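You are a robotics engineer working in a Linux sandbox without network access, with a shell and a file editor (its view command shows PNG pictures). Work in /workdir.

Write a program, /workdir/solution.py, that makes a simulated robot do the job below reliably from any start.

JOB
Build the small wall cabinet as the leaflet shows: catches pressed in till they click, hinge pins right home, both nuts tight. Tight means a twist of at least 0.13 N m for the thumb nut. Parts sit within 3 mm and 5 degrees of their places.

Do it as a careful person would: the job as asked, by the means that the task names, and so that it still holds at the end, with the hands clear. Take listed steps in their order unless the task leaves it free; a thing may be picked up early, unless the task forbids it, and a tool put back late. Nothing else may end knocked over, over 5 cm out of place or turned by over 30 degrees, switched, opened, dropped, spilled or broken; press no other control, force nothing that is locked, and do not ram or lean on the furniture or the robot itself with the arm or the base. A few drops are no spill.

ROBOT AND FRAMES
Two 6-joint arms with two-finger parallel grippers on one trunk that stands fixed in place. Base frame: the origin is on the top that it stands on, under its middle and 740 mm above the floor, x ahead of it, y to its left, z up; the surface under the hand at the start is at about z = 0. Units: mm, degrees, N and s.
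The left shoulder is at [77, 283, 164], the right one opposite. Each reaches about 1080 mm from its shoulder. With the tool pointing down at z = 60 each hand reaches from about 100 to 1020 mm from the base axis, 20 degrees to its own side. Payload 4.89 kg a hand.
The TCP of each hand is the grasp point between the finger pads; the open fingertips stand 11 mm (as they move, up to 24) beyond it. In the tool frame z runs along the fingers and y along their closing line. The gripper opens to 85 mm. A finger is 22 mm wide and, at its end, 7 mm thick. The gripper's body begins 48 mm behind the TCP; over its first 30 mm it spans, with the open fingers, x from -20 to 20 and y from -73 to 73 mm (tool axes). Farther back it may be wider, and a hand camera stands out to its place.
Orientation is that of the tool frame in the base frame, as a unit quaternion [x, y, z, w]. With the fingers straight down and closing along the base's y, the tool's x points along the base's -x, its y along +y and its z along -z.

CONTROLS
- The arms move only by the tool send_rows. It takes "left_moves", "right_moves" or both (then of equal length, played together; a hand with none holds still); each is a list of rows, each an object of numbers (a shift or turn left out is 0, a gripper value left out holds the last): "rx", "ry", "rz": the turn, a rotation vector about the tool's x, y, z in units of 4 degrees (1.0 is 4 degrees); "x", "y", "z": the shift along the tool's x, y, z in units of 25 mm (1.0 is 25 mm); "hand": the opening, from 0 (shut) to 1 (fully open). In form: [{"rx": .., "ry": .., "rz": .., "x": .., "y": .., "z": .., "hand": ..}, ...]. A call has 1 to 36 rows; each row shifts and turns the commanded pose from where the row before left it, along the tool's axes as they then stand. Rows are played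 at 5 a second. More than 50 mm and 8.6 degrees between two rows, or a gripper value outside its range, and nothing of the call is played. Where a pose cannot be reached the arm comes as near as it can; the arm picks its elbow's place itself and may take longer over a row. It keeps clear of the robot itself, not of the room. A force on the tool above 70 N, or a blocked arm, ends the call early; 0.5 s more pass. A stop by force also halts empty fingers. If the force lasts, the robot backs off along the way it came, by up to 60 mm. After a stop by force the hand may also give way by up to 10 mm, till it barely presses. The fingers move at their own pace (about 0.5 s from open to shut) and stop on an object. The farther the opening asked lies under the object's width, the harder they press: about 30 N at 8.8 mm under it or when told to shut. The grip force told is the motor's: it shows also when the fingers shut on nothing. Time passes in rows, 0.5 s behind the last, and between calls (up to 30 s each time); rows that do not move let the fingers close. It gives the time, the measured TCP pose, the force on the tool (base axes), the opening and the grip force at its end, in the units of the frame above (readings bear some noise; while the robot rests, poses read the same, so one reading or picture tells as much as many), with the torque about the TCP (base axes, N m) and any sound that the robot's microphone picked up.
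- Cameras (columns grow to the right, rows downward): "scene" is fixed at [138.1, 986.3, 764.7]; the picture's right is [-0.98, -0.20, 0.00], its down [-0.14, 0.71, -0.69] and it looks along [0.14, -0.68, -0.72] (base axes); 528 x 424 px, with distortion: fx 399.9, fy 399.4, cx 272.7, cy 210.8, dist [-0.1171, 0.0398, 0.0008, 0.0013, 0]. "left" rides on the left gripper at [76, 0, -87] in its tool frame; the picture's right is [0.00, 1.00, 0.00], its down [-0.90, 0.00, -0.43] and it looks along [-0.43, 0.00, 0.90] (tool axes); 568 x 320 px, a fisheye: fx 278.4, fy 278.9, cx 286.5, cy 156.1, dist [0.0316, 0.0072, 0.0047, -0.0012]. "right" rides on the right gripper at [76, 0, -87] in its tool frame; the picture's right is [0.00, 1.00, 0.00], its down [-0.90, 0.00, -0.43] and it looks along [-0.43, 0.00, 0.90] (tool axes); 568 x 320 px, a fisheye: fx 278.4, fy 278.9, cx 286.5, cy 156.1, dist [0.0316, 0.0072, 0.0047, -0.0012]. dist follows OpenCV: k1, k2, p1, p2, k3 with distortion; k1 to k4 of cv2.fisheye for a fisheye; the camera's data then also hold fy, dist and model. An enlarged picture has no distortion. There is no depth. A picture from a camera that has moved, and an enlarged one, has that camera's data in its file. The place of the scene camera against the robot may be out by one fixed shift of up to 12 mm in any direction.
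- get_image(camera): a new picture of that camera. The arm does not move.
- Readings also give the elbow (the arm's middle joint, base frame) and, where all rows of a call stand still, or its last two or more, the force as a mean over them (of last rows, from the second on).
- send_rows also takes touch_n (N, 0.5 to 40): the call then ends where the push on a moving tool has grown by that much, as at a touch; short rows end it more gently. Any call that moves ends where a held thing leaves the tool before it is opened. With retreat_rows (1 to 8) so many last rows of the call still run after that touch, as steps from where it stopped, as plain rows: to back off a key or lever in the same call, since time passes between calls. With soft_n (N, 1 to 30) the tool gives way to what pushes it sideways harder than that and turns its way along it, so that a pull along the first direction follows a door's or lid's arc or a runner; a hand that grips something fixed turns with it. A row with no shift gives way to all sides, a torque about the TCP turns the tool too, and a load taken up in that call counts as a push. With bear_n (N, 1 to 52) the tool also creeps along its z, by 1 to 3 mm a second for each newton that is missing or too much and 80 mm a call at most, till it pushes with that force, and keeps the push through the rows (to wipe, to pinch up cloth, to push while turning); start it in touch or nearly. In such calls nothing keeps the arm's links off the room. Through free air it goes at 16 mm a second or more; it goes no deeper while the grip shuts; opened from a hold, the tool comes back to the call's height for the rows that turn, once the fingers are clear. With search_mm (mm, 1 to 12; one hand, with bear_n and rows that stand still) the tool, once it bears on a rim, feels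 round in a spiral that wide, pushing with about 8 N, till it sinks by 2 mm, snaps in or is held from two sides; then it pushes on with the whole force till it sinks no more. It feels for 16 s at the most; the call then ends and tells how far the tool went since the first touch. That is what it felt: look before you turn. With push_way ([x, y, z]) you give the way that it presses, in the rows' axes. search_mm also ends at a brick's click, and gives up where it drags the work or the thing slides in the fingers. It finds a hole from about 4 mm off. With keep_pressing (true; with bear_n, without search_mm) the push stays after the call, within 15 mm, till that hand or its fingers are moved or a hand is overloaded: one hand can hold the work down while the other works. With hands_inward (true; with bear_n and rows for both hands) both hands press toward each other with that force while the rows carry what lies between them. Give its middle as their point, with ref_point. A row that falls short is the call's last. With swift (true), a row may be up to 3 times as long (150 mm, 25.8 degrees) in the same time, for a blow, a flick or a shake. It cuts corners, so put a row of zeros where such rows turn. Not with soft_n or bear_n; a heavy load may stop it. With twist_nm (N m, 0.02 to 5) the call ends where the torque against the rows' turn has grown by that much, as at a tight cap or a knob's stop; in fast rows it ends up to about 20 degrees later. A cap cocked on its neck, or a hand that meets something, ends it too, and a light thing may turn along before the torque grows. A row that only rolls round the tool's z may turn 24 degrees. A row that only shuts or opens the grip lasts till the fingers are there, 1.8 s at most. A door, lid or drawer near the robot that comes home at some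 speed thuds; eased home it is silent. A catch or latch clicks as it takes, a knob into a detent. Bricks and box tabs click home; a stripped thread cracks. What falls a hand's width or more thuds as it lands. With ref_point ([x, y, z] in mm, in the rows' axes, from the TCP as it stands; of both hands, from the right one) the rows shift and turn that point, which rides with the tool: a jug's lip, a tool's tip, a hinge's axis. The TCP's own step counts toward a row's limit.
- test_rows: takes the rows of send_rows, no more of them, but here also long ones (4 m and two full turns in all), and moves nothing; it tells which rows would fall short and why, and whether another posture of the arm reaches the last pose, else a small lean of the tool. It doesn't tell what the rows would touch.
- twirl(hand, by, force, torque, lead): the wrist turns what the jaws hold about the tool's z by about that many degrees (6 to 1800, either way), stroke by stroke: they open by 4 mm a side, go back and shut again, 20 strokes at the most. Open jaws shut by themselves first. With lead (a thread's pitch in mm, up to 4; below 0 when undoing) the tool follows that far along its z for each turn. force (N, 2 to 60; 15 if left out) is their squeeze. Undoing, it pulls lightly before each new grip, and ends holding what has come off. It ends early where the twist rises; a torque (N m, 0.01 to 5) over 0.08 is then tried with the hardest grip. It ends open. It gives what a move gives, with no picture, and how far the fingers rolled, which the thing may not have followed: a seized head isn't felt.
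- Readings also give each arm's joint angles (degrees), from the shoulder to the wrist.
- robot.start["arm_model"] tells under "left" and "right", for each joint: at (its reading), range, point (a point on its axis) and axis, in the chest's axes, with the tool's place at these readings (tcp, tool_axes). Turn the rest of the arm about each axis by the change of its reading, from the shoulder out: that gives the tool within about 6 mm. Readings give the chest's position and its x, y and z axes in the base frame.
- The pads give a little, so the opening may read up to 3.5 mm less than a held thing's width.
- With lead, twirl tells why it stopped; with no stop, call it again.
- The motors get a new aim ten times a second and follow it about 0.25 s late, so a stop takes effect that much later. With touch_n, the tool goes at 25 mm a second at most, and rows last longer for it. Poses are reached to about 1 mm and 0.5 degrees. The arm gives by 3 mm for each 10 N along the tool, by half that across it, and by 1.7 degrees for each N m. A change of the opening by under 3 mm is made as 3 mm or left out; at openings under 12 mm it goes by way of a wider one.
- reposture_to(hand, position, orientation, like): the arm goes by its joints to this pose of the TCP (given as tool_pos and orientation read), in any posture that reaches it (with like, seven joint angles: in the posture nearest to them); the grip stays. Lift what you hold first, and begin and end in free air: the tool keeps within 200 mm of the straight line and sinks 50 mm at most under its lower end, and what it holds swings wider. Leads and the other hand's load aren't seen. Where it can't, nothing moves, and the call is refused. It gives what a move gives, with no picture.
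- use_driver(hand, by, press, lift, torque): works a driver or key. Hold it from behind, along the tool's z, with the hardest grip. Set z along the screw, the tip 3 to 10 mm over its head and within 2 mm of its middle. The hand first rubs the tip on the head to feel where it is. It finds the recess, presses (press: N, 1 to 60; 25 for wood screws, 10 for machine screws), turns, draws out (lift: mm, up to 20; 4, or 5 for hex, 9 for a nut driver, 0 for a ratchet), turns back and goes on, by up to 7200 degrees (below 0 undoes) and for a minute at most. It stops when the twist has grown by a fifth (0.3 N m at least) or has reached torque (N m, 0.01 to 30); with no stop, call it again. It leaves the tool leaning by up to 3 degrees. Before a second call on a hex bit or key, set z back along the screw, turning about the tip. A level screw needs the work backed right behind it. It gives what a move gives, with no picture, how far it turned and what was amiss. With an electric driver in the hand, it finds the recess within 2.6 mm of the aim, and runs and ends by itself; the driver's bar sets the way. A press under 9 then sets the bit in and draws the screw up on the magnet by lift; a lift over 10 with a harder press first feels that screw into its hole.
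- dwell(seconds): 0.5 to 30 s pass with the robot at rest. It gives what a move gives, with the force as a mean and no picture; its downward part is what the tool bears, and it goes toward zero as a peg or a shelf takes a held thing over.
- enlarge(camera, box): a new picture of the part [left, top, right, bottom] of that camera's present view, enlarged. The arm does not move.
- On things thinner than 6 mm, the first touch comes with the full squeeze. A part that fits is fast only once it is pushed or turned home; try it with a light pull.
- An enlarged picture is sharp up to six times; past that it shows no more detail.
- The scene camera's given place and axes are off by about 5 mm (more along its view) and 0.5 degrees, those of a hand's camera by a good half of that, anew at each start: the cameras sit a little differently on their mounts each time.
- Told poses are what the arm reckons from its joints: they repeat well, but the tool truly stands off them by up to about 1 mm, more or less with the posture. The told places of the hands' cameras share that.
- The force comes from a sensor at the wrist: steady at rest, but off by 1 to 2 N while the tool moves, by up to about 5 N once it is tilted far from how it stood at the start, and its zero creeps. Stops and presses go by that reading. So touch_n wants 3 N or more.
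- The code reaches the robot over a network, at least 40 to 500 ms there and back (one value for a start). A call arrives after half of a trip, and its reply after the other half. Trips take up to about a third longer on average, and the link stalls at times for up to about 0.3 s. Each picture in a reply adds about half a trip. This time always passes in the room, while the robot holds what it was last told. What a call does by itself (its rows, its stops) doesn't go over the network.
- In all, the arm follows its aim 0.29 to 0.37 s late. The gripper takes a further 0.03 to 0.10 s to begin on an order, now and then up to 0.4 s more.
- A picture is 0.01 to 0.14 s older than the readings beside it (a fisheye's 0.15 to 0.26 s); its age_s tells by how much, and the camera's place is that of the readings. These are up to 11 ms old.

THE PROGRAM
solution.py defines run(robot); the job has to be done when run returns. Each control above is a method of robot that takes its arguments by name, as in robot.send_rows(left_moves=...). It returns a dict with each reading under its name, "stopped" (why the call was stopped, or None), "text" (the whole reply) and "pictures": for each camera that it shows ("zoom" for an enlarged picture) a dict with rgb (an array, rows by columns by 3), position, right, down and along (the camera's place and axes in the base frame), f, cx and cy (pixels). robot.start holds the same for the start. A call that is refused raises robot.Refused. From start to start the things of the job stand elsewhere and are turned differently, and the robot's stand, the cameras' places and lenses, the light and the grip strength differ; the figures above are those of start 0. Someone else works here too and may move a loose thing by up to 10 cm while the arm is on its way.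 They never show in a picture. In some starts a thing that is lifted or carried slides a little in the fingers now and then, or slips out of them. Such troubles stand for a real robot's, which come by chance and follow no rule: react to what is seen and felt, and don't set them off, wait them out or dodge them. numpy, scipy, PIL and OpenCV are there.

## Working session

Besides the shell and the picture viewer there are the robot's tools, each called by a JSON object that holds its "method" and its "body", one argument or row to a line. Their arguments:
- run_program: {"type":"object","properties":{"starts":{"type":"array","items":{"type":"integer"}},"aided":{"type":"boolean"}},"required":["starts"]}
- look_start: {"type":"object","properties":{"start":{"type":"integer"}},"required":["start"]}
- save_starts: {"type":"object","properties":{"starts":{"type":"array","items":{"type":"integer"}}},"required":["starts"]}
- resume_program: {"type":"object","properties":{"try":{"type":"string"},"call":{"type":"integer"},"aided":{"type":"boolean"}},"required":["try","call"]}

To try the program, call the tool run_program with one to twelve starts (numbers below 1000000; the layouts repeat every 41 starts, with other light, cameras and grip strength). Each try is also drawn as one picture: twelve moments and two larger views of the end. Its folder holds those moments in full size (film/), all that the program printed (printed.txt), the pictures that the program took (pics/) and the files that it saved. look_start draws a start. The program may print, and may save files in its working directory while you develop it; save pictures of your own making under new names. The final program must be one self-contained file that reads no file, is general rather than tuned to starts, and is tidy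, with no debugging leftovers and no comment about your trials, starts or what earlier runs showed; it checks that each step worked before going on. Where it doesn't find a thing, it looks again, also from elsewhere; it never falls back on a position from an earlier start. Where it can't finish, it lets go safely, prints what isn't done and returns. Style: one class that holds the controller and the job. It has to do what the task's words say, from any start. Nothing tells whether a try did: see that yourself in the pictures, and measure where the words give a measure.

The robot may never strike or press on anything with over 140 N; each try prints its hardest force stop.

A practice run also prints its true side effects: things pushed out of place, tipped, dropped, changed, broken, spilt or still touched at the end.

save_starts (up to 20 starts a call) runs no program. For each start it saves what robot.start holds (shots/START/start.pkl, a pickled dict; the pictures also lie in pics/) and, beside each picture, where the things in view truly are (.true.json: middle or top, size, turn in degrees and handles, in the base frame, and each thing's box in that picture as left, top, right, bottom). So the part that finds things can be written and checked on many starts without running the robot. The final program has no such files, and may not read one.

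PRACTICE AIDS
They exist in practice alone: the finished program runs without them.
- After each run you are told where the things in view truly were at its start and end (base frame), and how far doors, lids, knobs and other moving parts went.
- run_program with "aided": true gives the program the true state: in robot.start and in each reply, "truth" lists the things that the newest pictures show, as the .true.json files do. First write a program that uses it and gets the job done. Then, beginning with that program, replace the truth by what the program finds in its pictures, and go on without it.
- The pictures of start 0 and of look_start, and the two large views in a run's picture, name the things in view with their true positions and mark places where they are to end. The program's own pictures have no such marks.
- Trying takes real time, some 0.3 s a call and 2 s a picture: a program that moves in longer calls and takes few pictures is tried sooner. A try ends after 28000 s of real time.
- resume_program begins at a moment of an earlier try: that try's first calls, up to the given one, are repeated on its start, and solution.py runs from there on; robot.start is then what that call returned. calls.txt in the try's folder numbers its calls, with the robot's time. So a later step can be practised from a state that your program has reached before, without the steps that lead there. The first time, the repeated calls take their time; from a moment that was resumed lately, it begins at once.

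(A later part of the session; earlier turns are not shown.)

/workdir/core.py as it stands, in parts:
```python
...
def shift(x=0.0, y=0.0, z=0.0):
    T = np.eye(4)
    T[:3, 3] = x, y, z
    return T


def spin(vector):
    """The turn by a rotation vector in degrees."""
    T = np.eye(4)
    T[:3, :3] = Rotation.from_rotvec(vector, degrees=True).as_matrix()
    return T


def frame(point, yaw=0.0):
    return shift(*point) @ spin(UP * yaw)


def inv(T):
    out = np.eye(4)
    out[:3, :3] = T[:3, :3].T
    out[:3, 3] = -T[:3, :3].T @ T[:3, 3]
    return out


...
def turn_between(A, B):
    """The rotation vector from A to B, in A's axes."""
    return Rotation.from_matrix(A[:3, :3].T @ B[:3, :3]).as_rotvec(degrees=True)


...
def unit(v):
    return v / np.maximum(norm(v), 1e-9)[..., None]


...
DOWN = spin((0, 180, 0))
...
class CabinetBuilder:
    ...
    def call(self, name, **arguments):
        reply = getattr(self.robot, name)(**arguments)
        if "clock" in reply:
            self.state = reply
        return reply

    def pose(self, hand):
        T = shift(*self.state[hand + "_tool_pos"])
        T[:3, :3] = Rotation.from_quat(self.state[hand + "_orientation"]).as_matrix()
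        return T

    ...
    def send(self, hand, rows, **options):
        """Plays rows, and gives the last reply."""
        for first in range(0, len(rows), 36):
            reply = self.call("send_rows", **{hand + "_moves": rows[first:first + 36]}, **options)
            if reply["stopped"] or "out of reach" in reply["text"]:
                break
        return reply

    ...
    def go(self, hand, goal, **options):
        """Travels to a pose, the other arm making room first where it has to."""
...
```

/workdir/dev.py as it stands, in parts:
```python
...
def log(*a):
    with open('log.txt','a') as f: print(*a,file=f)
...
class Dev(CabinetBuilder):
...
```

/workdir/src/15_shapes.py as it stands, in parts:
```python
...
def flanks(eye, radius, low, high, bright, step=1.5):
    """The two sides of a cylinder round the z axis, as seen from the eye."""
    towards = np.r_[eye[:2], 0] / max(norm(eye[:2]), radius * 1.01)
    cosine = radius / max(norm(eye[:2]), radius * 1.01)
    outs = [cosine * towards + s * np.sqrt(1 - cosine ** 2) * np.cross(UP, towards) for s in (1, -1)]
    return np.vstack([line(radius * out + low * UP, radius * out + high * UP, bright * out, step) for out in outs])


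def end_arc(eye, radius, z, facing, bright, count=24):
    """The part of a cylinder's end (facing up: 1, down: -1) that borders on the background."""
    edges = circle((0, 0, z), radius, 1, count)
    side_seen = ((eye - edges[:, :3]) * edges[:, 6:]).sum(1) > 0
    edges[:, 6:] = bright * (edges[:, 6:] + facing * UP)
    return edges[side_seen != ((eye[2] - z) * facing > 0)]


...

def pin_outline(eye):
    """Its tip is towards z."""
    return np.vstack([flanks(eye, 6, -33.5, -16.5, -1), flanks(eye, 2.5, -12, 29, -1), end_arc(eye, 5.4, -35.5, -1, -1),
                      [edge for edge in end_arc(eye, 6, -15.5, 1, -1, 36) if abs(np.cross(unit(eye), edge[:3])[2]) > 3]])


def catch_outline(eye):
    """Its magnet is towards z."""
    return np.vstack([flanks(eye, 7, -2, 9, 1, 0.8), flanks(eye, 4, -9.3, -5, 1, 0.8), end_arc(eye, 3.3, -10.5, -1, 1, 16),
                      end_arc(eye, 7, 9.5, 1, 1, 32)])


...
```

```bash
cd /workdir && cat src/50_handle.py src/60_job.py dev.py e1.py build.sh mkexp.py show.py
```

```text
    # ------------------------------------------------------------------ taking and placing

    def go(self, hand, goal, **options):
        """Travels to a pose, the other arm making room first where it has to."""
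        if self.joints(hand, goal) is None:
            return False
        other = OTHER[hand]
        if self.robot_gap(hand, goal) > 60 and self.travel(hand, goal, **options):
            return True
        gaps = [min(self.robot_gap(hand, goal, other=self.parked(other, heading)), 40) for heading in PARKING]
        if max(gaps) < 0:
            return False
        self.park(other, PARKING[int(np.argmax(gaps))])
        return self.travel(hand, goal, **options)

    def ease(self, hand, T, width, thing, lift):
        """How well the hand can work at T on a thing; below 0 where it cannot."""
        above = shift(z=lift) @ T
        arms = [self.joints(hand, pose) for pose in (T, above)]
        if None in arms:
            return -np.inf
        gripper = self.gripper_balls(width)
        balls = np.vstack([np.c_[at(T, gripper[:, :3]), gripper[:, 3]], arms[0][3]])
        room = min(self.clearance(balls, [thing]) + 1, (balls[:, 2] - balls[:, 3]).min() + 0.5)
        if room < 0:
            return room
        robot = -np.inf
        for heading in PARKING:
            other = self.parked(OTHER[hand], heading)
            robot = max(robot, min(self.robot_gap(hand, pose, width, other) for pose in (T, above)))
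            if robot > 40:
                break
        if robot < 0:
            return robot
        sight = self.clearance(beads(at(above, MOUNT[:3, 3]), at(T, (0, 0, 10)), 4, 30), [thing]) > 0
        stretch = min(arm[0][2] for arm in arms)
        return 100 + 2 * min(room, 12) + min(robot, 60) / 3 + 25 * sight + min(stretch, 60) / 3 \
            - np.degrees(np.arccos(min(-T[2, 2], 1))) - max(abs(arms[0][0][5]) - 60, 0) / 12

    def easiest(self, hand, poses, width, thing, lift):
        return max(((self.ease(hand, T, width, thing, lift), i) for i, T in enumerate(poses)), key=lambda entry: entry[0])

    def plans(self, thing, seat, grasps=None):
        """The ways (hand, grasp) of taking a thing so that the same hand can bring it to the seat, best first."""
        sort, plans = KINDS[thing.name], []
        for hand in HANDS:
            for grasp in sort.grasps if grasps is None else grasps:
                there, _ = self.easiest(hand, [seat @ S @ grasp for S in sort.alike], sort.width + 6, thing, 60)
                for S in sort.alike if there > 0 else ():
                    here = self.ease(hand, thing.pose @ S @ grasp, sort.opening, thing, 100)
                    if here > 0:
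                        plans.append((here + there + 12 * (hand in self.calibrated), hand, S @ grasp, S))
        return [plan[1:] for plan in sorted(plans, key=lambda plan: -plan[0])]

    def settle(self, hand, goal, within=0.2, away=(0, 0, 4), lever=0.0):
        """Brings the tool closely to a pose. The joints stick, so each new try comes in from the same side."""
        base = np.array([60.0, 420.0 * SIDE[hand], 0.0])
        aside = shift(*away) @ shift(*base) @ spin(UP * 0.2) @ shift(*-base) @ goal @ spin((0, 0, 0.7))
        for _ in range(5):
            if self.move(hand, aside, goal, rest=3)["stopped"]:
                raise RuntimeError("the hand met something")
            miss = self.pose(hand)[:3, 3] - goal[:3, 3]
            miss -= 0.7 * unit(np.array(away, float)) * (miss @ unit(np.array(away, float)))
            turn = np.radians(turn_between(goal, self.pose(hand)))
            self.note("  settle", miss.round(2), np.degrees(turn).round(2))
            if norm(miss) + lever * abs(turn[2]) < within:
                return

    def take(self, hand, thing, grasp, alike=np.eye(4)):
        """Looks at a thing from above, and grips it."""
        sort = KINDS[thing.name]
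        self.calibrate(hand)
        if not self.go(hand, shift(z=100) @ thing.pose @ grasp, opening=sort.opening):
            raise RuntimeError("no way to the " + thing.name)
        if not self.examine(hand, thing):
            raise RuntimeError("the " + thing.name + " was not where it had been seen")
        goal = thing.pose @ grasp
        self.move(hand, shift(z=32) @ goal)
        self.settle(hand, shift(z=28) @ goal, 0.6)
        self.move(hand, goal, touch_n=7, step=5, rest=2)
        if self.pose(hand)[2, 3] > goal[2, 3] + 3:
            self.slide(hand, UP * 60)
            raise RuntimeError("the fingers met something over the " + thing.name)
        self.grip(hand, 0)
        self.note("  grip", self.width(hand), self.force(hand), at(inv(goal), self.pose(hand)[:3, 3]).round(2))
        if not sort.width - 4 < self.width(hand) < sort.width + 1.5:
            self.grip(hand, sort.opening)
            self.slide(hand, UP * 60)
            raise RuntimeError("the grip missed the " + thing.name)
        error = inv(self.pose(hand)) @ goal
        thing.in_hand = shift(error[0, 3], 0, error[2, 3]) @ inv(grasp) @ alike
        self.held[hand] = thing

    def fetch(self, thing, seat, lift=100):
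        plans = self.plans(thing, self.cabinet.pose @ seat)
        if not plans:
            raise RuntimeError("no hand can bring the " + thing.name)
        hand, grasp, alike = plans[0]
        self.take(hand, thing, grasp, alike)
        self.slide(hand, UP * 12, step=6)
        self.slide(hand, UP * (lift - 12), step=30)
        return hand

    def release(self, hand, seat=None, wider=8.0, up=60.0):
        thing = self.held[hand]
        thing.pose, thing.seat = self.pose(hand) @ thing.in_hand, seat
        self.grip(hand, KINDS[thing.name].width + wider)
        self.held[hand] = None
        self.slide(hand, UP * up, rest=2)

    def facing(self, hand, seat):
        """The seat, turned so that the hand has it easiest with the thing it holds."""
        thing = self.held[hand]
        sort = KINDS[thing.name]
        poses = [self.cabinet.pose @ seat @ S @ inv(thing.in_hand) for S in sort.alike]
        return seat @ sort.alike[self.easiest(hand, poses, sort.width + 6, thing, 60)[1]]

    def aim(self, hand, seat):
        """The tool's pose that has the held thing on a seat of the cabinet."""
        return self.cabinet.pose @ seat @ inv(self.held[hand].in_hand)

    def measure_held(self, hand, picture, spread):
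        thing = self.held[hand]
        sort = KINDS[thing.name]
        pose, share = self.fit([(picture, sort.shade, self.shown(hand))], picture["tool"] @ thing.in_hand, spread,
                               (3, 1.5, 0.6, 0.3), hidden=False)
        change = inv(thing.in_hand) @ inv(picture["tool"]) @ pose
        self.note("  held", round(share, 2), change[:3, 3].round(2), turn_between(np.eye(4), change).round(2))
        return change, share

    def shown(self, hand):
        """The outline of the held thing, without what the fingers hide."""
        thing = self.held[hand]

        def outline(eye):
            edges = KINDS[thing.name].outline(eye)
            return edges[at(thing.in_hand, edges[:, :3])[:, 0] > (13 if KINDS[thing.name].turn else -9)]
        return outline

    def lower(self, hand, goal, force=6.0, beyond=2.0):
        """Goes down to a pose till it is felt; gives how far short of it the tool ended."""
        self.slide(hand, UP * (goal[2, 3] - beyond - self.pose(hand)[2, 3]), touch_n=force, step=5, rest=1)
        return self.pose(hand)[2, 3] - goal[2, 3]

    def feel_in(self, hand, force=10.0, reach=3.0, **options):
        return self.call("send_rows", **{hand + "_moves": [{}] * 2}, bear_n=force, search_mm=reach, **options)

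    def note(self, *words):
        pass

    # ------------------------------------------------------------------ the job

    def set_in(self, thing, seat, entry):
        """Lowers a board or a rail into its grooves; `entry` is how far it sinks from the rim on."""
        hand = self.fetch(thing, seat, 110)
        seat = self.facing(hand, seat)
        if not self.go(hand, shift(z=entry + 12) @ self.aim(hand, seat)):
            raise RuntimeError("no way to the cabinet")
        picture = self.shoot(hand, np.vstack([at(self.cabinet.pose, corners("cabinet", 8))[1::2],
                                              at(self.pose(hand) @ thing.in_hand, corners(thing.name, 8))]))
        self.find_cabinet(picture)
        self.measure_held(hand, picture, (3, 0.3, 1, 0, 0.5, 0.2))
        goal = self.aim(hand, seat)
        self.settle(hand, shift(z=entry + 2) @ goal, 0.25, lever=100)
        short = self.lower(hand, goal)
        self.note("  short", round(short, 2))
        if short > 2:
            self.feel_in(hand)
            short = self.lower(hand, goal)
            self.note("  short", round(short, 2), at(inv(goal), self.pose(hand)[:3, 3]).round(2))
        self.release(hand, seat)
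        return hand

    def set_catch(self, thing, block):
        seat = frame((*block, BLOCK_TOP + 2.5))
        hand = self.fetch(thing, seat)
        seat = self.facing(hand, seat)
        if not self.go(hand, shift(z=36) @ self.aim(hand, seat)):
            raise RuntimeError("no way to the cabinet")
        hole = self.cabinet.pose @ frame((*block, BLOCK_TOP))
        picture = self.shoot(hand, np.vstack([self.ring(hole[:3, 3], 16), at(self.pose(hand) @ thing.in_hand, corners(thing.name, 4))]))
        score, pose = self.scan(picture, lightness, block_outline, hole, 8, (0,), 0.4)[0]
        pose, share = self.fit([(picture, lightness, block_outline)], pose, (2, 2, 0, 0, 0, 0), (1, 0.5, 0.3))
        self.note("  hole", round(score, 2), round(share, 2), at(inv(hole), pose[:3, 3]).round(2))
        self.set_cabinet(shift(*(pose - hole)[:3, 3]) @ self.cabinet.pose)
        self.measure_held(hand, picture, (2, 2, 2, 0, 0, 0))
        goal = self.aim(hand, seat)
        self.settle(hand, shift(z=10) @ goal, 0.25)
        short = self.lower(hand, goal)
        self.note("  short", round(short, 2))
        if short > 6:
            self.feel_in(hand, 20)
        self.call("send_rows", **{hand + "_moves": [{}] * 8}, bear_n=30)
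        self.note("  short", at(inv(goal), self.pose(hand)[:3, 3]).round(2))
        self.release(hand, seat)
        self.shoot(hand, self.ring(hole[:3, 3], 20))

import pickle, time
from PIL import Image
np.set_printoptions(precision=2, suppress=True, linewidth=170)
def log(*a):
    with open('log.txt','a') as f: print(*a,file=f)
def brief(r):
    known=('clock','left_','right_','chest','left joints','right joints')
    return ' / '.join(l for l in r['text'].split('\n') if not l.startswith(known))
class Dev(CabinetBuilder):
    def __init__(s,robot):
        s.truth=robot.start.get('truth') or []; s.ncall=0; s.tag=''; s.known={}
        s.note_truth(s.truth)
        super().__init__(robot)
    def note_truth(s,ts):
        for t in ts: s.known[(t['name'],tuple(t['centre']))]=t
    def call(s,name,**k):
        r=super().call(name,**k); s.ncall+=1
        if r.get('truth'): s.truth=r['truth']; s.note_truth(s.truth)
        b=brief(r)
        if name in('send_rows','twirl','reposture_to','dwell') and (b or set(k)-{'left_moves','right_moves'}):
            h=k.get('hand') or ('left' if 'left_moves' in k else 'right')
            log('  #%d %.0fs'%(s.ncall,r['clock']),name,h[0],{a:(np.round(v,2).tolist() if not isinstance(v,str) else v) for a,v in k.items() if 'moves' not in a},r[h+'_tool_pos'],'F',r[h+'_contact_force'],'T',r[h+'_ft_torque'],'w',r[h+'_gripper_width'],'|',b.replace('the commanded pose now lies on the row\'s line, as far along as the tool got','').replace('the force on the tool changed by as much as was asked','touch'))
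        if name=='test_rows' and b!='every row is in reach': log('  #%d test'%s.ncall,b[:250])
        return r
    def shoot(s,hand,points):
        p=super().shoot(hand,points)
        q=dict(p,rgb=None,free=np.packbits(p['free']),mount=s.mount[hand],truth=s.truth,tag=s.tag,call=s.ncall,things=[(t.name,t.pose,t.seat,t.in_hand,t is s.held[hand]) for t in s.things]); p['call']=s.ncall
        pickle.dump(q,open('p%03d.pkl'%s.ncall,'wb'))
        return p
    def true(s,name): return [t for t in s.known.values() if t['name']==name]
    def say(s,h,tag=''):
        r=s.state; log(tag,'#%d %.0fs'%(s.ncall,r['clock']),r[h+'_tool_pos'],r[h+'_orientation'],'F',r[h+'_contact_force'],'T',r[h+'_ft_torque'],'w',r[h+'_gripper_width'],r[h+'_finger_force'])

    def note(s,*w): log('#%d'%s.ncall,*w)
    KEEP=('mount','opening','held','things','cabinet','door','calibrated','axes_fix','lens','ncall')
    def save(s,tag):
        d={k:getattr(s,k) for k in s.KEEP}; d['lens']={h:dict(v,rgb=np.zeros((320,568,0))) for h,v in d['lens'].items()}
        pickle.dump(d,open('state_%s.pkl'%tag,'wb')); log('== %s at call %d, %.0f s'%(tag,s.ncall,s.state['clock']))
    @classmethod
    def resume(cls,robot,blob):
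        import base64
        s=cls.__new__(cls); s.robot=robot; s.state=robot.start; s.truth=[]; s.known={}; s.tag=''; s.survey_pictures=[]
        s.__dict__.update(pickle.loads(base64.b64decode(blob)))
        if 'clock' not in s.state: s.call('dwell',seconds=0.5)
        return s
    def trial(s,tag,f,*a):
        import traceback
        s.tag=tag; log('--',tag)
        try: r=f(*a)
        except Exception: log(traceback.format_exc()[-700:]); r=None
        s.call('dwell',seconds=0.5); s.save(tag); return r

def door_try(s):
    seat=frame((0,0,RIM))
    log([(h,np.round(g[:3,3]),round(yaw_of(g))) for h,g,a in s.plans(s.door,s.cabinet.pose@seat)])
    h,g,a=s.plans(s.door,s.cabinet.pose@seat)[0]
    s.take(h,s.door,g,a)
    pts=lambda: at(s.pose(h)@MOUNT,[(-1.3,-1.5,1),(1.3,.7,1)])
    s.shoot(h,pts())
    for dz in (3,3,4,10,30):
        s.slide(h,UP*dz,step=2,rest=3); s.say(h,'lift')
    s.shoot(h,pts())
    s.slide(h,UP*60,step=10,rest=3); s.say(h,'lift')
    log(s.go(h,shift(z=30)@s.aim(h,seat),step=20,turn=3,rest=6)); s.say(h,'over')
    s.shoot(h,pts())
    o=OTHER[h]
    log(s.go(o,s.cabinet.pose@frame((60,-230,200),130)@spin((0,-15,0))@DOWN))
    s.shoot(o,at(s.cabinet.pose,[(x,y,z) for x in(-160,160) for y in(-125,0) for z in(60,130)]))
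def run(robot):
    s,n=stocked(robot)
    if n==12:
        s.trial('catch',s.set_catch,s.loose('standing catch')[0],BLOCKS[0])
        for i,x in enumerate(GROOVES): s.trial('shelf%d'%i,s.set_in,s.loose('shelf')[0],frame((x,0,FLOOR+36),90),RIM-FLOOR)
        s.trial('divider',s.set_in,s.loose('divider')[0],frame((0,0,FLOOR+29)),RIM-FLOOR)
        s.trial('rail',s.set_in,s.loose('rail')[0],frame((NOTCHES[0],0,NOTCH_FLOOR+4),90),RIM-NOTCH_FLOOR)
    else:
        s.trial('door',door_try,s)
#!/bin/bash
cd /workdir
if [ -n "$1" ]; then cat src/[1-8]*.py dev.py $1 > solution.py; else cat src/*.py > solution.py; fi
cat src/[1-8]*.py > core.py
python3 -c "import ast;ast.parse(open('solution.py').read())"
"""mkexp.py body.py [start ...| state.pkl] : builds solution.py with known things (by start) or a saved state"""
import sys,pickle,base64,subprocess,glob
head=''
if sys.argv[2:] and sys.argv[2].endswith('.pkl'):
    head='\nBLOB=%r\n'%base64.b64encode(open(sys.argv[2],'rb').read())
    print('resume at call',pickle.load(open(sys.argv[2],'rb'))['ncall'])
elif sys.argv[2:]:
    d={n:(pickle.load(open('shots/%s/start.pkl'%n,'rb'))['left_tool_pos'],pickle.load(open(sorted(glob.glob('runs/*_start%s/things.pkl'%n))[-1],'rb'))) for n in sys.argv[2:]}
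    head='''
import base64
STOCK=pickle.loads(base64.b64decode(%r))
def stocked(robot):
    s=Dev(robot); n=min(STOCK,key=lambda n:norm(np.array(STOCK[n][0])-robot.start['left_tool_pos']))
    s.things=STOCK[n][1]; s.cabinet,=s.loose('cabinet'); s.door,=s.loose('door'); return s,int(n)
'''%base64.b64encode(pickle.dumps(d))
open('exp.py','w').write(head+open(sys.argv[1]).read()); subprocess.run(['./build.sh','exp.py'])
from off import *
# show.py cols size run:calls ...
ims=[];labs=[]
for a in sys.argv[3:]:
    run,_,c=a.partition(':'); raw=run.endswith('!'); run=glob.glob('runs/'+run.rstrip('!'))[0]
    for p in pick(run,[int(x) for x in c.split(',') if x]): ims.append(p['rgb'] if raw else overlay(p)); labs.append('%s #%d %s'%(run[5:],p['call'],p['tag']))
sheet(ims,cols=int(sys.argv[1]),size=int(sys.argv[2]),labels=labs)
```

```bash
cd /workdir && cat off.py t.py && ls runs | tail -15 && cat runs/013_start12/log.txt | cut -c1-220
```

```text
import glob, pickle, os, sys, json
import numpy as np, cv2
from PIL import Image, ImageDraw
from core import *
np.set_printoptions(precision=2, suppress=True, linewidth=170)
class R: start=pickle.load(open('/workdir/shots/9/start.pkl','rb'))
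def builder(): return CabinetBuilder(R)
def shots(run):
    fs=sorted(glob.glob(run+'/p[0-9]*.pkl'),key=lambda f:int(os.path.basename(f)[1:-4])); ims=sorted(glob.glob(run+'/pics/*zoom.png'),key=lambda f:int(os.path.basename(f).split('_')[0]))
    out=[]
    for f,i in zip(fs,ims[len(ims)-len(fs):]):
        p=pickle.load(open(f,'rb')); p['rgb']=np.array(Image.open(i).convert('RGB'),np.float32); p['file']=i; out.append(p)
        if 'free' in p: p['free']=np.unpackbits(p['free']).reshape(568,568)
        else:
            s=builder(); s.state=dict(s.state); h=p['hand']; o=OTHER[h]; s.state[h+'_gripper_width']=p['width']; T=s.parked(o)
            s.state[o+'_tool_pos']=T[:3,3]; s.state[o+'_orientation']=Rotation.from_matrix(T[:3,:3]).as_quat(); p['free']=s.free_view(p)
    return out
def draw(s,p,items,scale=1,crop=None):
    im=Image.fromarray(p['rgb'].astype('u1')).resize((568*scale,568*scale),Image.BICUBIC); d=ImageDraw.Draw(im); allp=[]
    for T,outline,*col in items:
        Tc=inv(s.camera(p))@T; e=outline(inv(Tc)[:3,3]); P=at(Tc,e[:,:3]); ok=s.in_sight(p,P)
        for (u,v),o in zip((s.project(p,P)+.5)*scale-.5,ok):
            d.ellipse([u-.6,v-.6,u+.6,v+.6],fill=(col[0] if col else (255,0,0)) if o else (0,120,255)); allp.append((u,v))
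    if crop:
        a=np.array(allp); c=(a.min(0)+a.max(0))/2; im=im.crop((c[0]-crop,c[1]-crop,c[0]+crop,c[1]+crop))
    return im
def sheet(ims,out='view/a.png',cols=4,size=400,labels=None):
    rows=(len(ims)+cols-1)//cols; M=Image.new('RGB',(cols*size,rows*size))
    for k,i in enumerate(ims):
        if isinstance(i,np.ndarray): i=Image.fromarray(i.clip(0,255).astype('u1'))
        i=i.resize((size,size*i.height//i.width),Image.LANCZOS)
        if labels: ImageDraw.Draw(i).text((3,3),str(labels[k]),fill=(255,255,0))
        M.paste(i,(k%cols*size,k//cols*size))
    M.save(out)
def truth_cab(p):
    c=[t for t in p['truth'] if t['name']=='small cabinet'][0]
    return frame((*c['centre'][:2],0),c['yaw'])@shift(0,6.75,0)
def overlay(p,names=None,scale=2):
    s=builder(); s.mount[p['hand']]=p['mount']; items=[]
    for n,pose,seat,in_hand,held in p['things']:
        if KINDS[n].outline and (names is None or n in names): items.append((p['tool']@in_hand if held else pose,KINDS[n].outline,(0,255,0) if held else (255,0,0)))
    return draw(s,p,items,scale)
def pick(run,calls): 
    P={p['call']:p for p in shots(run)}; return [P[c] for c in calls] if calls else list(P.values())
from off import *
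import time
for run in sorted(glob.glob('runs/012_*'))[int(sys.argv[1])::2]:
    s=builder(); s.survey_pictures=[p for p in shots(run) if p['tag']=='survey']
    K=pickle.load(open(run+'/truth.pkl','rb')); t0=time.time()
    s.take_stock(); o=[]
    for t in s.things:
        c=at(t.pose,(0,-6.7,0)) if t.name in('cabinet','door') else t.pose[:3,3]
        d,k=min(((norm(c[:2]-k['centre'][:2]),i) for i,k in enumerate(K))); k=K[k]
        if d>8 or k['name'][-3:]!=t.name[-3:] or (t.name in('cabinet','door') and abs(wrap(k['yaw']-yaw_of(t.pose)))>3): o.append('%s(%d,%d,%d)'%(t.name,*t.pose[:2,3],yaw_of(t.pose)))
    print(run[14:],len(s.things),'%.0fs'%(time.time()-t0),*o); pickle.dump(s.things,open(run+'/things.pkl','wb'))
009_start13
009_start20
009_start9
010_start9
011_start9
012_start11
012_start12
012_start13
012_start17
012_start2
012_start20
012_start5
012_start9
013_start12
013_start13
-- catch
#3 cabinet 0.79 0.99 [412.88 116.18  -2.96] -88.43
#9 mount left 0.95 [-0.48 -1.68 -2.93] [-0.16  0.34  0.07]
#9 cabinet 0.74 0.99 [414.1  116.65  -0.1 ] -88.36
#12 standing catch examine [(0.84, array([236.6, 142. ,  12.3]), np.float64(-86.63), np.float64(0.95))]
#14   settle [ 0.76  0.48 -0.03] [ 0.17 -0.32  0.29]
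#15   settle [-0.14 -0.12  0.06] [ 0.08  0.08 -0.19]
  #16 22s send_rows l {'touch_n': 7} [236.5, 144.8, 36.0] F [-0.3, 0.0, -1.1] T [0.0, -0.04, 0.0] w 28.0 | 
#17   grip 14.0 [-0.5  0.2 -1. ] [-0.22 -0.05  0.01]
#22   hole 0.78 0.57 [-0.93  0.7   0.  ]
#22   held 0.53 [ 2.37  0.3  -2.84] [0. 0. 0.]
#23   settle [-0.39 -0.39  0.13] [-0.35  0.22  0.15]
#24   settle [ 0.31 -0.19 -0.14] [ 0.11  0.   -0.42]
#25   settle [-0.19  0.31  0.07] [0.23 0.   0.04]
#26   settle [-0.09  0.11 -0.02] [ 0.23 -0.11  0.15]
  #27 41s send_rows l {'touch_n': 6.0} [503.2, 7.1, 96.8] F [-1.7, 1.4, 3.1] T [-0.09, 0.01, 0.01] w 14.0 | heard: snap
#27   short -0.77
  #28 44s send_rows l {'bear_n': 30} [503.8, 6.8, 95.2] F [-8.2, 5.3, 29.9] T [0.09, 0.11, 0.0] w 14.0 | 
#28   short [-0.6  -0.31  2.37]
  #32 49s dwell r {'seconds': 0.5} [526.7, -193.2, 270.5] F [0.1, 0.1, -0.3] T [0.0, 0.0, 0.0] w 85.3 | 
== catch at call 32, 49 s
-- shelf0
#37 shelf examine [(0.87, array([ 345.8, -192.4,   42. ]), np.float64(20.35), np.float64(1.0)), (0.87, array([ 345.8, -192.4,   42. ]), np.float64(20.35), np.float64(1.0))]
#39   settle [-0.3  -0.63  0.09] [0.   0.   0.18]
#40   settle [ 0.4   0.07 -0.18] [-0.    0.   -0.39]
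  #41 66s send_rows l {'touch_n': 7} [345.7, -192.2, 80.6] F [-0.3, 0.5, -0.5] T [-0.07, -0.05, 0.01] w 22.8 | 
#42   grip 6.0 [-0.5  0.2 -0.7] [ 0.04  0.19 -0.5 ]
#47 cabinet 0.81 0.96 [414.24 116.86   0.34] -88.33
#47   held 0.34 [-0.34 -0.12 -0.12] [ 0.   -0.05  0.08]
#48   settle [0.15 0.36 0.03] [ 0.12 -0.11  0.18]
#49   settle [-0.15 -0.44 -0.03] [ 0.12 -0.11  0.3 ]
#50   settle [0.15 0.26 0.03] [-0.34 -0.35 -0.27]
#51   settle [ 0.05  0.06 -0.03] [-0.01  0.34  0.3 ]
#52   settle [-0.25 -0.04 -0.24] [ 0.11  0.   -0.27]
  #53 90s send_rows l {'touch_n': 6.0} [412.9, 163.1, 80.6] F [-0.8, 0.4, -1.0] T [-0.02, -0.15, 0.0] w 6.0 | 
#53   short -0.41
  #56 95s dwell r {'seconds': 0.5} [306.2, -820.1, 339.3] F [0.2, 0.3, 0.2] T [-0.05, 0.04, 0.0] w 85.3 | 
== shelf0 at call 56, 95 s
-- shelf1
#59 shelf examine [(0.86, array([ 358.1, -225.3,   42.1]), np.float64(20.36), np.float64(1.0)), (0.86, array([ 358.1, -225.3,   42.1]), np.float64(20.36), np.float64(1.0))]
#61   settle [-0.2   0.12 -0.07] [ 0.47 -0.03  0.08]
  #62 106s send_rows l {'touch_n': 7} [358.2, -225.5, 80.8] F [-0.2, 0.1, 0.2] T [-0.01, -0.04, 0.01] w 22.0 | 
#63   grip 6.0 [-0.4  0.3 -0.1] [-0.03 -0.2  -0.56]
#68 cabinet 0.83 0.97 [414.41 116.91   0.01] -88.32
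#68   held 0.34 [-0.02 -0.12 -0.1 ] [ 0.   -0.03  0.07]
#69   settle [0.41 0.27 0.11] [-0.    0.11 -0.04]
#70   settle [ 0.21 -0.03  0.14] [-0.    0.11 -0.04]
#71   settle [ 0.01 -0.23  0.02] [ 0.24 -0.45  0.07]
#72   settle [-0.19  0.37 -0.1 ] [-0.35  0.34  0.07]
#73   settle [-0.59  0.17 -0.07] [-0.23 -0.23  0.07]
  #74 129s send_rows l {'touch_n': 6.0} [416.5, 71.1, 80.8] F [0.1, 0.9, 0.1] T [-0.08, -0.01, 0.01] w 6.0 | stopped in row 18 (left hand): touch; 
#74   short 0.05
  #77 133s dwell r {'seconds': 0.5} [306.1, -820.1, 339.3] F [-0.4, -0.4, -0.4] T [0.06, -0.04, 0.0] w 85.3 | 
== shelf1 at call 77, 133 s
-- divider
#80 divider examine [(0.86, array([ 333.6, -159.6,   35.2]), np.float64(20.34), np.float64(1.0))]
#82   settle [0.08 0.23 0.05] [0.07 0.25 0.19]
  #83 143s send_rows l {'touch_n': 7} [333.6, -159.6, 66.4] F [-0.4, 0.6, 0.2] T [-0.08, -0.06, 0.02] w 22.0 | 
#84   grip 6.0 [-0.2  0.7  0.4] [ 0.01  0.03 -0.05]
#89 cabinet 0.74 0.95 [413.85 117.32  -0.17] -88.32
#89   held 0.47 [-0.66 -0.01 -0.22] [ 0.   -0.11  0.03]
#90   settle [-0.15 -0.32 -0.02] [0.16 0.   0.06]
#91   settle [0.15 0.58 0.07] [0.16 0.   0.06]
#92   settle [ 0.45 -0.62  0.1 ] [-0.32 -0.17  0.06]
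#93   settle [0.05 0.38 0.01] [-0.16  0.16 -0.43]
#94   settle [ 0.05 -0.12  0.04] [0.16 0.33 0.22]
  #95 167s send_rows l {'touch_n': 6.0} [413.7, 117.3, 66.4] F [0.0, 0.0, 1.1] T [-0.01, -0.09, 0.03] w 6.0 | stopped in row 18 (left hand): touch; 
#95   short 0.34
  #98 172s dwell r {'seconds': 0.5} [306.1, -820.1, 339.3] F [-0.3, -0.1, 0.0] T [0.02, -0.05, 0.0] w 85.3 | 
== divider at call 98, 172 s
-- rail
#101 rail examine [(0.77, array([ 392.2, -324.7,    4. ]), np.float64(20.38), np.float64(0.89)), (0.82, array([ 394.8, -323.9,   22. ]), np.float64(20.41), np.float64(0.59))]
#103   settle [-0.07 -0.39  0.02] [ 0.25 -0.07  0.09]
  #104 183s send_rows l {'touch_n': 7} [392.2, -324.7, 29.9] F [0.0, 0.0, 1.4] T [0.0, -0.06, 0.01] w 22.0 | stopped in row 7 (left hand): touch; 
Traceback (most recent call last):
  File "solution.py", line 1189, in trial
    try: r=f(*a)
           ~^^^^
  File "solution.py", line 1098, in set_in
    hand = self.fetch(thing, seat, 110)
  File "solution.py", line 1042, in fetch
    self.take(hand, thing, grasp, alike)
    ~~~~~~~~~^^^^^^^^^^^^^^^^^^^^^^^^^^^
  File "solution.py", line 1026, in take
    raise RuntimeError("the fingers met something over the " + thing.name)
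RuntimeError: the fingers met something over the rail

  #106 186s dwell r {'seconds': 0.5} [306.0, -820.2, 339.3] F [-0.6, -0.3, -0.1] T [0.05, -0.08, 0.0] w 85.3 | 
== rail at call 106, 186 s
```

```bash
cd /workdir && python3 - <<'E'
import re
p='src/15_shapes.py'; s=open(p).read()
old=s[s.index('def pin_outline'):s.index('def catch_outline')]
new='''def pin_outline(eye):
    """Its tip is towards z."""
    shoulder = end_arc(eye, 6, -15.5, 1, -1, 36)
    return np.vstack([flanks(eye, 6, -33.5, -16.5, -1), flanks(eye, 2.5, -12, 29, -1), end_arc(eye, 5.4, -35.5, -1, -1),
                      shoulder[np.abs(np.cross(unit(eye * (1, 1, 0)), shoulder[:, :3])[:, 2]) > 3]])


'''
open(p,'w').write(s.replace(old,new))
E
./build.sh e1.py; python3 show.py 4 400 013_start12:12,22,31,37,47,89,101 013_start13:12,17,23,28,31
```

```text
(no output)
```

View /workdir/view/a.png

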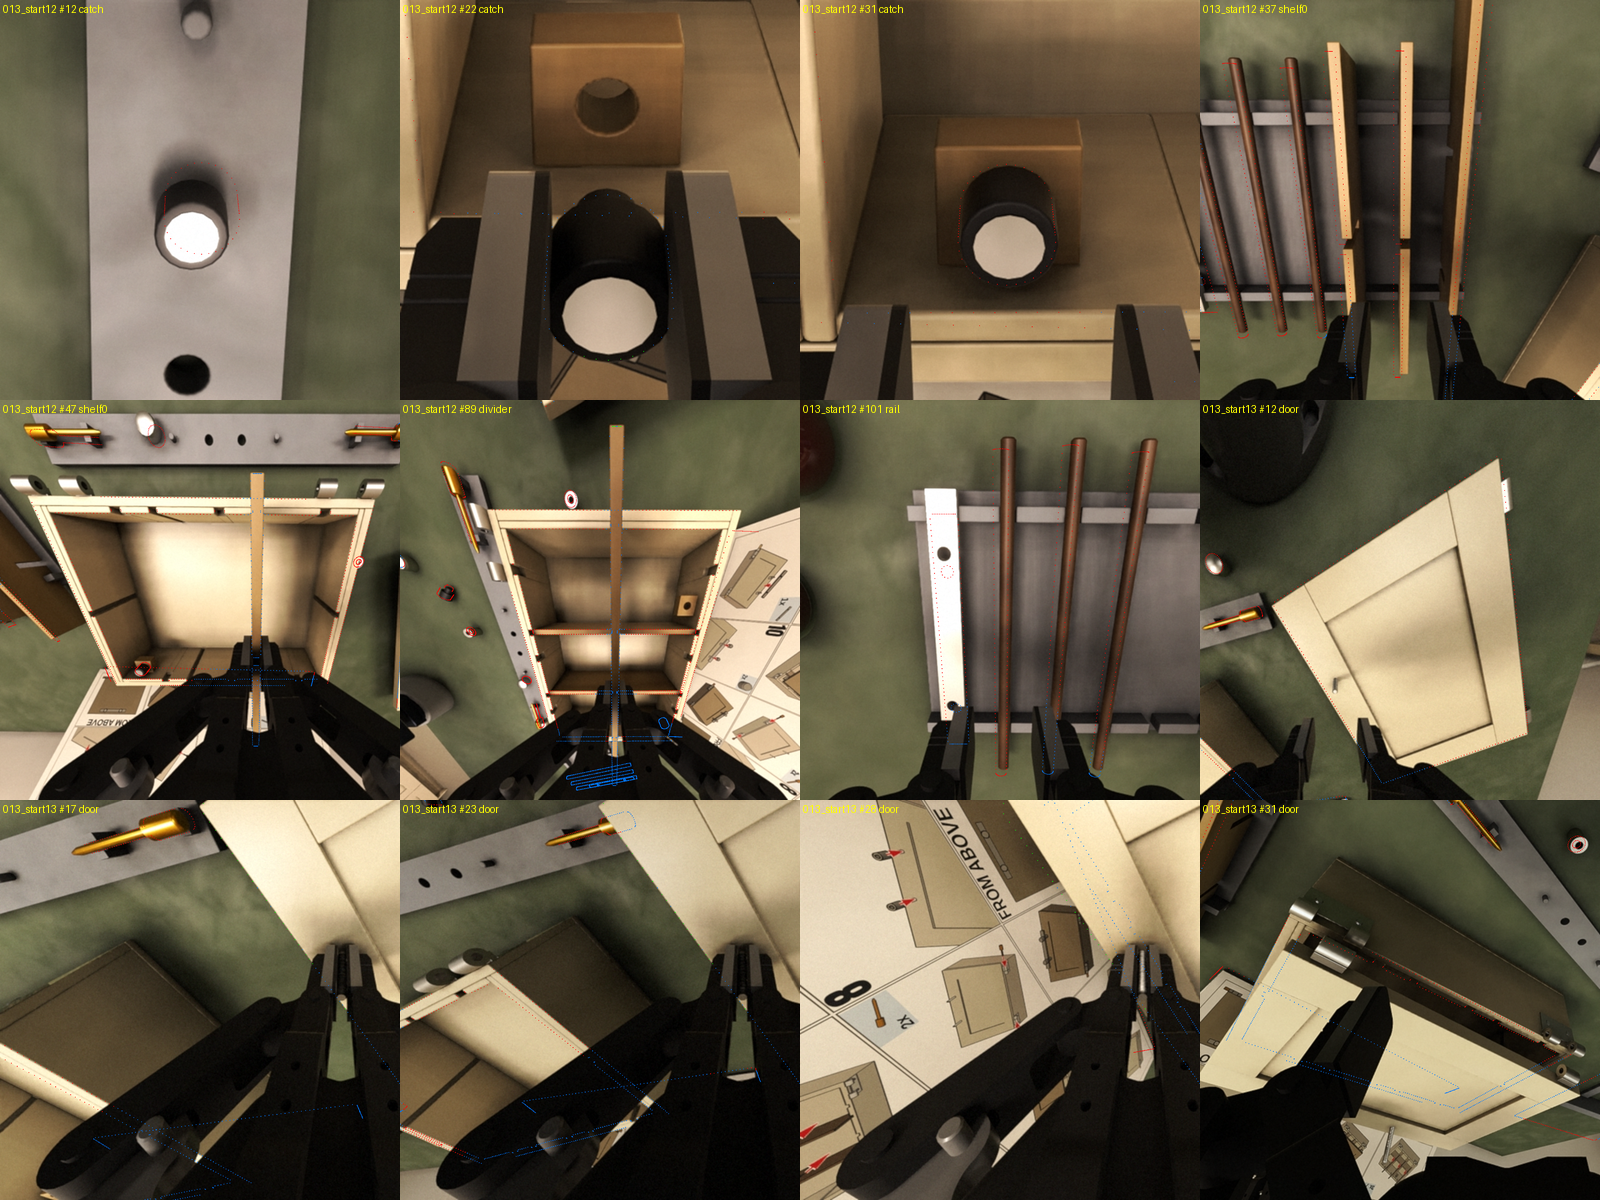

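```bash
cd /workdir && cat > e2.py <<'E'
def run(robot):
    s=Dev(robot); h='left'
    G=frame((480,100,200),20)@DOWN
    s.go(h,G,rest=5)
    T0=s.pose(h)
    def rel(): 
        D=inv(T0)@s.pose(h); return np.r_[D[:3,3],turn_between(np.eye(4),D)]
    def rows(*vs,rest=3): 
        s.send(h,[dict(zip(('x','y','z','rx','ry','rz'),(np.array(v)/(25,25,25,4,4,4)).tolist())) for v in vs]+[{}]*rest)
    E=np.eye(6)
    for k,st in ((0,.15),(1,.15),(5,.1),(3,.1)):
        o=[]
        for i in range(20): rows(E[k]*st*(1 if i<10 else -1),rest=2); o.append(rel())
        o=np.array(o); log('axis',k,o[:,k].round(2)); log('   others',np.ptp(o,axis=0).round(2))
    log('open loop repeats')
    v=np.array([1.5,1.5,-4,0,0,.7])
    for i in range(6): rows(v,-v); log(rel())
    log('with corrections')
    for i in range(6): e=rel(); rows(v,-v-e); log(rel())
    log('big v')
    v=np.array([4,4,-6,1,1,1.5])
    for i in range(3): rows(v,-v); log(rel())
    for i in range(6): e=rel(); rows(v,-v-e); log(rel())
    log('slow')
    for i in range(6): e=rel(); rows(v-e,-v*.4,-v*.3,-v*.2,-v*.1); log(rel())
    log('wait')
    for i in range(3): s.call('dwell',seconds=1); log(rel())
E
python3 mkexp.py e2.py
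```

```text
(no output)
```

{"method": "run_program", "body": {
  "starts": [12,13]
}}

```text
start 12: the program ran to its end; ended at 186 s after 112 calls; force stops 0; side effects: none; picture: runs/014_start12/film.png
truly, at the start (base frame, mm): small cabinet middle [408.0, 117.0, 46.0], turned -88.0 degrees; slotted shelf middle [345.0, -192.0, 42.0], turned 20.0 degrees; slotted shelf middle [358.0, -225.0, 42.0], turned 20.0 degrees; long divider middle [333.0, -160.0, 35.0], turned 20.0 degrees; guard rail middle [370.0, -258.0, 22.0], turned -70.0 degrees; guard rail middle [382.0, -291.0, 22.0], turned -70.0 degrees; guard rail middle [394.0, -324.0, 22.0], turned -70.0 degrees; small cabinet door middle [447.0, 510.0, 51.0], turned -160.0 degrees; hinge pin middle [231.0, 285.0, 24.0], turned 17.0 degrees; spacer middle [358.0, 303.0, 10.0], turned 82.0 degrees; hinge pin middle [244.0, -36.0, 24.0], turned 167.0 degrees; spacer middle [168.0, 144.0, 10.0], turned 2.0 degrees; pull bar middle [406.0, -356.0, 22.0], turned 20.0 degrees; magnet catch middle [237.0, 143.0, 12.0], turned -88.0 degrees; thumb nut middle [108.0, 239.0, 9.0], turned 78.0 degrees; magnet catch middle [150.0, 202.0, 7.0], turned 47.0 degrees
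truly, at the end (base frame, mm): small cabinet middle [408.0, 117.0, 46.0], turned -88.0 degrees; slotted shelf middle [345.0, -192.0, 42.0], turned 20.0 degrees; slotted shelf middle [358.0, -225.0, 42.0], turned 20.0 degrees; long divider middle [333.0, -160.0, 35.0], turned 20.0 degrees; guard rail middle [370.0, -258.0, 22.0], turned -70.0 degrees; guard rail middle [382.0, -291.0, 22.0], turned -70.0 degrees; guard rail middle [394.0, -324.0, 22.0], turned -70.0 degrees; small cabinet door middle [447.0, 510.0, 51.0], turned -160.0 degrees; hinge pin middle [231.0, 285.0, 24.0], turned 17.0 degrees; spacer middle [358.0, 303.0, 10.0], turned 82.0 degrees; hinge pin middle [244.0, -36.0, 24.0], turned 167.0 degrees; spacer middle [168.0, 144.0, 10.0], turned 2.0 degrees; pull bar middle [406.0, -356.0, 22.0], turned 20.0 degrees; magnet catch middle [237.0, 143.0, 12.0], turned -88.0 degrees; thumb nut middle [108.0, 239.0, 9.0], turned 78.0 degrees; magnet catch middle [150.0, 202.0, 7.0], turned 47.0 degrees

start 13: the program ran to its end; ended at 203 s after 112 calls; force stops 0; side effects: none; picture: runs/014_start13/film.png
truly, at the start (base frame, mm): small cabinet middle [424.0, 134.0, 46.0], turned -78.0 degrees; slotted shelf middle [418.0, -130.0, 42.0], turned 6.0 degrees; slotted shelf middle [422.0, -165.0, 42.0], turned 6.0 degrees; long divider middle [415.0, -95.0, 35.0], turned 6.0 degrees; guard rail middle [426.0, -200.0, 22.0], turned -84.0 degrees; guard rail middle [430.0, -235.0, 22.0], turned -84.0 degrees; guard rail middle [434.0, -269.0, 22.0], turned -84.0 degrees; small cabinet door middle [344.0, 537.0, 51.0], turned -166.0 degrees; hinge pin middle [227.0, 330.0, 24.0], turned 16.0 degrees; spacer middle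 [176.0, 82.0, 10.0], turned -30.0 degrees; hinge pin middle [228.0, 9.0, 24.0], turned 165.0 degrees; spacer middle [71.0, 123.0, 10.0], turned 151.0 degrees; pull bar middle [356.0, -355.0, 4.0], turned 0.0 degrees; magnet catch middle [107.0, 196.0, 7.0], turned -68.0 degrees; thumb nut middle [172.0, 335.0, 9.0], turned -16.0 degrees; magnet catch middle [169.0, 211.0, 7.0], turned -29.0 degrees
truly, at the end (base frame, mm): small cabinet middle [424.0, 134.0, 46.0], turned -78.0 degrees; slotted shelf middle [418.0, -130.0, 42.0], turned 6.0 degrees; slotted shelf middle [422.0, -165.0, 42.0], turned 6.0 degrees; long divider middle [415.0, -95.0, 35.0], turned 6.0 degrees; guard rail middle [426.0, -200.0, 22.0], turned -84.0 degrees; guard rail middle [430.0, -235.0, 22.0], turned -84.0 degrees; guard rail middle [434.0, -269.0, 22.0], turned -84.0 degrees; small cabinet door middle [344.0, 537.0, 51.0], turned -166.0 degrees; hinge pin middle [227.0, 330.0, 24.0], turned 16.0 degrees; spacer middle [176.0, 82.0, 10.0], turned -30.0 degrees; hinge pin middle [228.0, 9.0, 24.0], turned 165.0 degrees; spacer middle [71.0, 123.0, 10.0], turned 151.0 degrees; pull bar middle [356.0, -355.0, 4.0], turned 0.0 degrees; magnet catch middle [107.0, 196.0, 7.0], turned -68.0 degrees; thumb nut middle [172.0, 335.0, 9.0], turned -16.0 degrees; magnet catch middle [169.0, 211.0, 7.0], turned -29.0 degrees
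```

```bash
cd /workdir && cut -c1-200 runs/014_start12/log.txt; head -8 runs/014_start13/log.txt | cut -c1-200; tail -3 runs/014_start12/calls.txt | cut -c1-400
```

```text
axis 0 [0. 0. 0. 0. 0. 0. 0. 0. 0. 0. 0. 0. 0. 0. 0. 0. 0. 0. 0. 0.]
   others [0. 0. 0. 0. 0. 0.]
axis 1 [ 0.    0.    0.    1.12  1.03  1.12  1.03  1.03  1.03  1.03  1.03  1.03  1.03  1.03  1.03  1.03  1.03  1.03  1.03 -0.07]
   others [0.72 1.19 0.1  0.   0.   0.  ]
axis 5 [0.   0.   0.   0.   0.47 0.47 0.47 0.47 0.47 0.94 0.94 0.47 0.47 0.47 0.47 0.47 0.   0.   0.   0.  ]
   others [0.   0.   0.1  0.   0.   0.94]
axis 3 [0.   0.   0.   0.   0.83 0.72 0.72 0.72 0.72 0.72 0.72 0.72 0.72 0.72 0.72 0.72 0.36 0.36 0.36 0.36]
   others [0.15 0.16 0.1  0.83 0.11 0.  ]
open loop repeats
[-0.73 -0.05  0.1   0.36 -0.05  0.  ]
[-0.57  0.11 -0.2   0.36 -0.05  0.  ]
[-0.73 -0.05  0.    0.36 -0.05  0.11]
[-0.48  0.15  0.    0.34  0.06 -0.  ]
[-0.57  0.11 -0.5   0.34  0.06  0.11]
[-0.32  0.31 -0.5   0.34  0.06 -0.  ]
with corrections
[-0.02 -0.54  0.6  -0.36  0.05  0.  ]
[ 0.03  0.22 -0.5  -0.07 -0.25 -0.  ]
[-0.29  0.21  0.    0.23  0.04 -0.  ]
[ 0.2  -0.25 -0.1   0.23  0.04 -0.  ]
[ 0.44 -0.05  0.3  -0.49  0.15  0.  ]
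[ 0.26 -0.12 -0.2  -0.07 -0.25 -0.  ]
big v
[ 0.16 -0.15  0.    0.23  0.04 -0.  ]
[ 0.16 -0.15 -0.2   0.13 -0.09 -0.11]
[ 0.07 -0.19 -0.1   0.47 -0.03 -0.23]
[ 0.26 -0.44 -0.1  -0.34 -0.06 -0.23]
[ 0.45 -0.37 -0.1  -0.11 -0.02  0.23]
[ 0.36 -0.4   0.1   0.09  0.13 -0.  ]
[-0.13  0.06  0.3  -0.09 -0.13 -0.11]
[ 0.3  -0.53  0.3   0.21  0.15  0.11]
[ 0.79  0.18  0.    0.13 -0.09 -0.  ]
slow
[-0.83  0.23  0.2  -0.36  0.05  0.23]
[-0.08 -0.67 -0.8   0.21  0.15 -0.23]
[ 0.73  0.05  0.2  -0.09 -0.13  0.23]
[ 0.41  0.04 -0.2   0.13 -0.09 -0.11]
[-0.15 -0.48  0.2  -0.15  0.21 -0.  ]
[ 0.07 -0.19 -0.2   0.13 -0.09  0.11]
wait
  #110 183s dwell r {'seconds': 1} [526.7, -193.3, 270.5] F [-0.7, -0.3, -0.2] T [0.03, -0.1, 0.0] w 85.3 | 
[ 0.07 -0.19 -0.2   0.13 -0.09  0.11]
  #111 185s dwell r {'seconds': 1} [526.7, -193.3, 270.5] F [-0.2, -0.2, -0.2] T [0.02, -0.03, -0.01] w 85.3 | 
[ 0.07 -0.19 -0.2   0.13 -0.09  0.11]
  #112 186s dwell r {'seconds': 1} [526.7, -193.3, 270.5] F [-0.5, -0.2, 0.2] T [0.0, -0.08, 0.0] w 85.3 | 
[ 0.07 -0.19 -0.2   0.13 -0.09  0.11]
axis 0 [-0.09 -0.   -0.09 -0.09 -0.   -0.   -0.09 -0.    1.16  1.16  1.07  1.16  1.16  1.07  0.02  0.12  0.12  0.12  0.12  0.12]
   others [1.25 0.35 0.2  0.   0.   0.  ]
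axis 1 [0.26 0.26 0.26 0.26 0.26 0.26 1.01 1.01 1.01 1.01 1.01 1.01 1.01 1.01 1.01 0.01 0.1  0.1  0.1  0.1 ]
   others [0.47 1.   0.1  0.   0.   0.  ]
axis 5 [0.   0.   0.56 0.56 0.56 0.56 0.56 1.04 1.04 1.04 1.04 1.04 1.04 1.04 0.56 0.56 0.56 0.56 0.56 0.11]
   others [0.03 0.09 0.1  0.02 0.11 1.04]
axis 3 [0.02 0.02 0.02 0.02 0.02 0.45 0.45 0.45 0.45 0.45 0.45 0.45 0.45 0.45 0.45 0.45 0.   0.   0.   0.  ]
   others [0.13 0.22 0.1  0.45 0.19 0.11]
110 182.8 s dwell
111 184.6 s dwell
112 186.3 s dwell
```

```bash
cd /workdir && cat > e2.py <<'E'
def run(robot):
    s=Dev(robot); h='left'
    G=frame((480,100,200),0)@DOWN
    s.go(h,G,rest=5)
    T0=s.pose(h); C=[T0.copy()]
    def rel(T): 
        D=inv(T0)@T; return np.r_[D[:3,3],turn_between(np.eye(4),D)]
    def rows(*vs,rest=2): 
        for v in vs: C[0]=C[0]@shift(*v[:3])@spin(v[3:])
        s.send(h,[dict(zip(('x','y','z','rx','ry','rz'),(np.array(v)/(25,25,25,4,4,4)).tolist())) for v in vs]+[{}]*rest)
        return np.r_[rel(C[0]),rel(s.pose(h))]
    def show(tag,o,ks):
        o=np.array(o); log(tag)
        for k in ks: log(' c%d'%k,' '.join('%5.2f'%x for x in o[:,k])); log(' m%d'%k,' '.join('%5.2f'%x for x in o[:,k+6]))
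    A=np.array
    show('A',[rows(A([.17,.11,-8,0,0,0]),A([0,0,8.,0,0,0])) for i in range(16)],(0,1,2))
    show('B',[rows(A([5.17,5.11,-8,0,0,0]),A([-5.,-5,0,0,0,0]),A([0,0,8.,0,0,0])) for i in range(16)],(0,1,2))
    show('C',[rows(A([0,0,0,1.55,1.57,1.59]),A([0,0,0,-1.5,-1.5,-1.5])) for i in range(16)],(3,4,5))
    show('D',[rows(A([.2,0.1,0,0,0,0.1])) for i in range(24)],(0,1,5))
E
python3 mkexp.py e2.py
```

```text
(no output)
```

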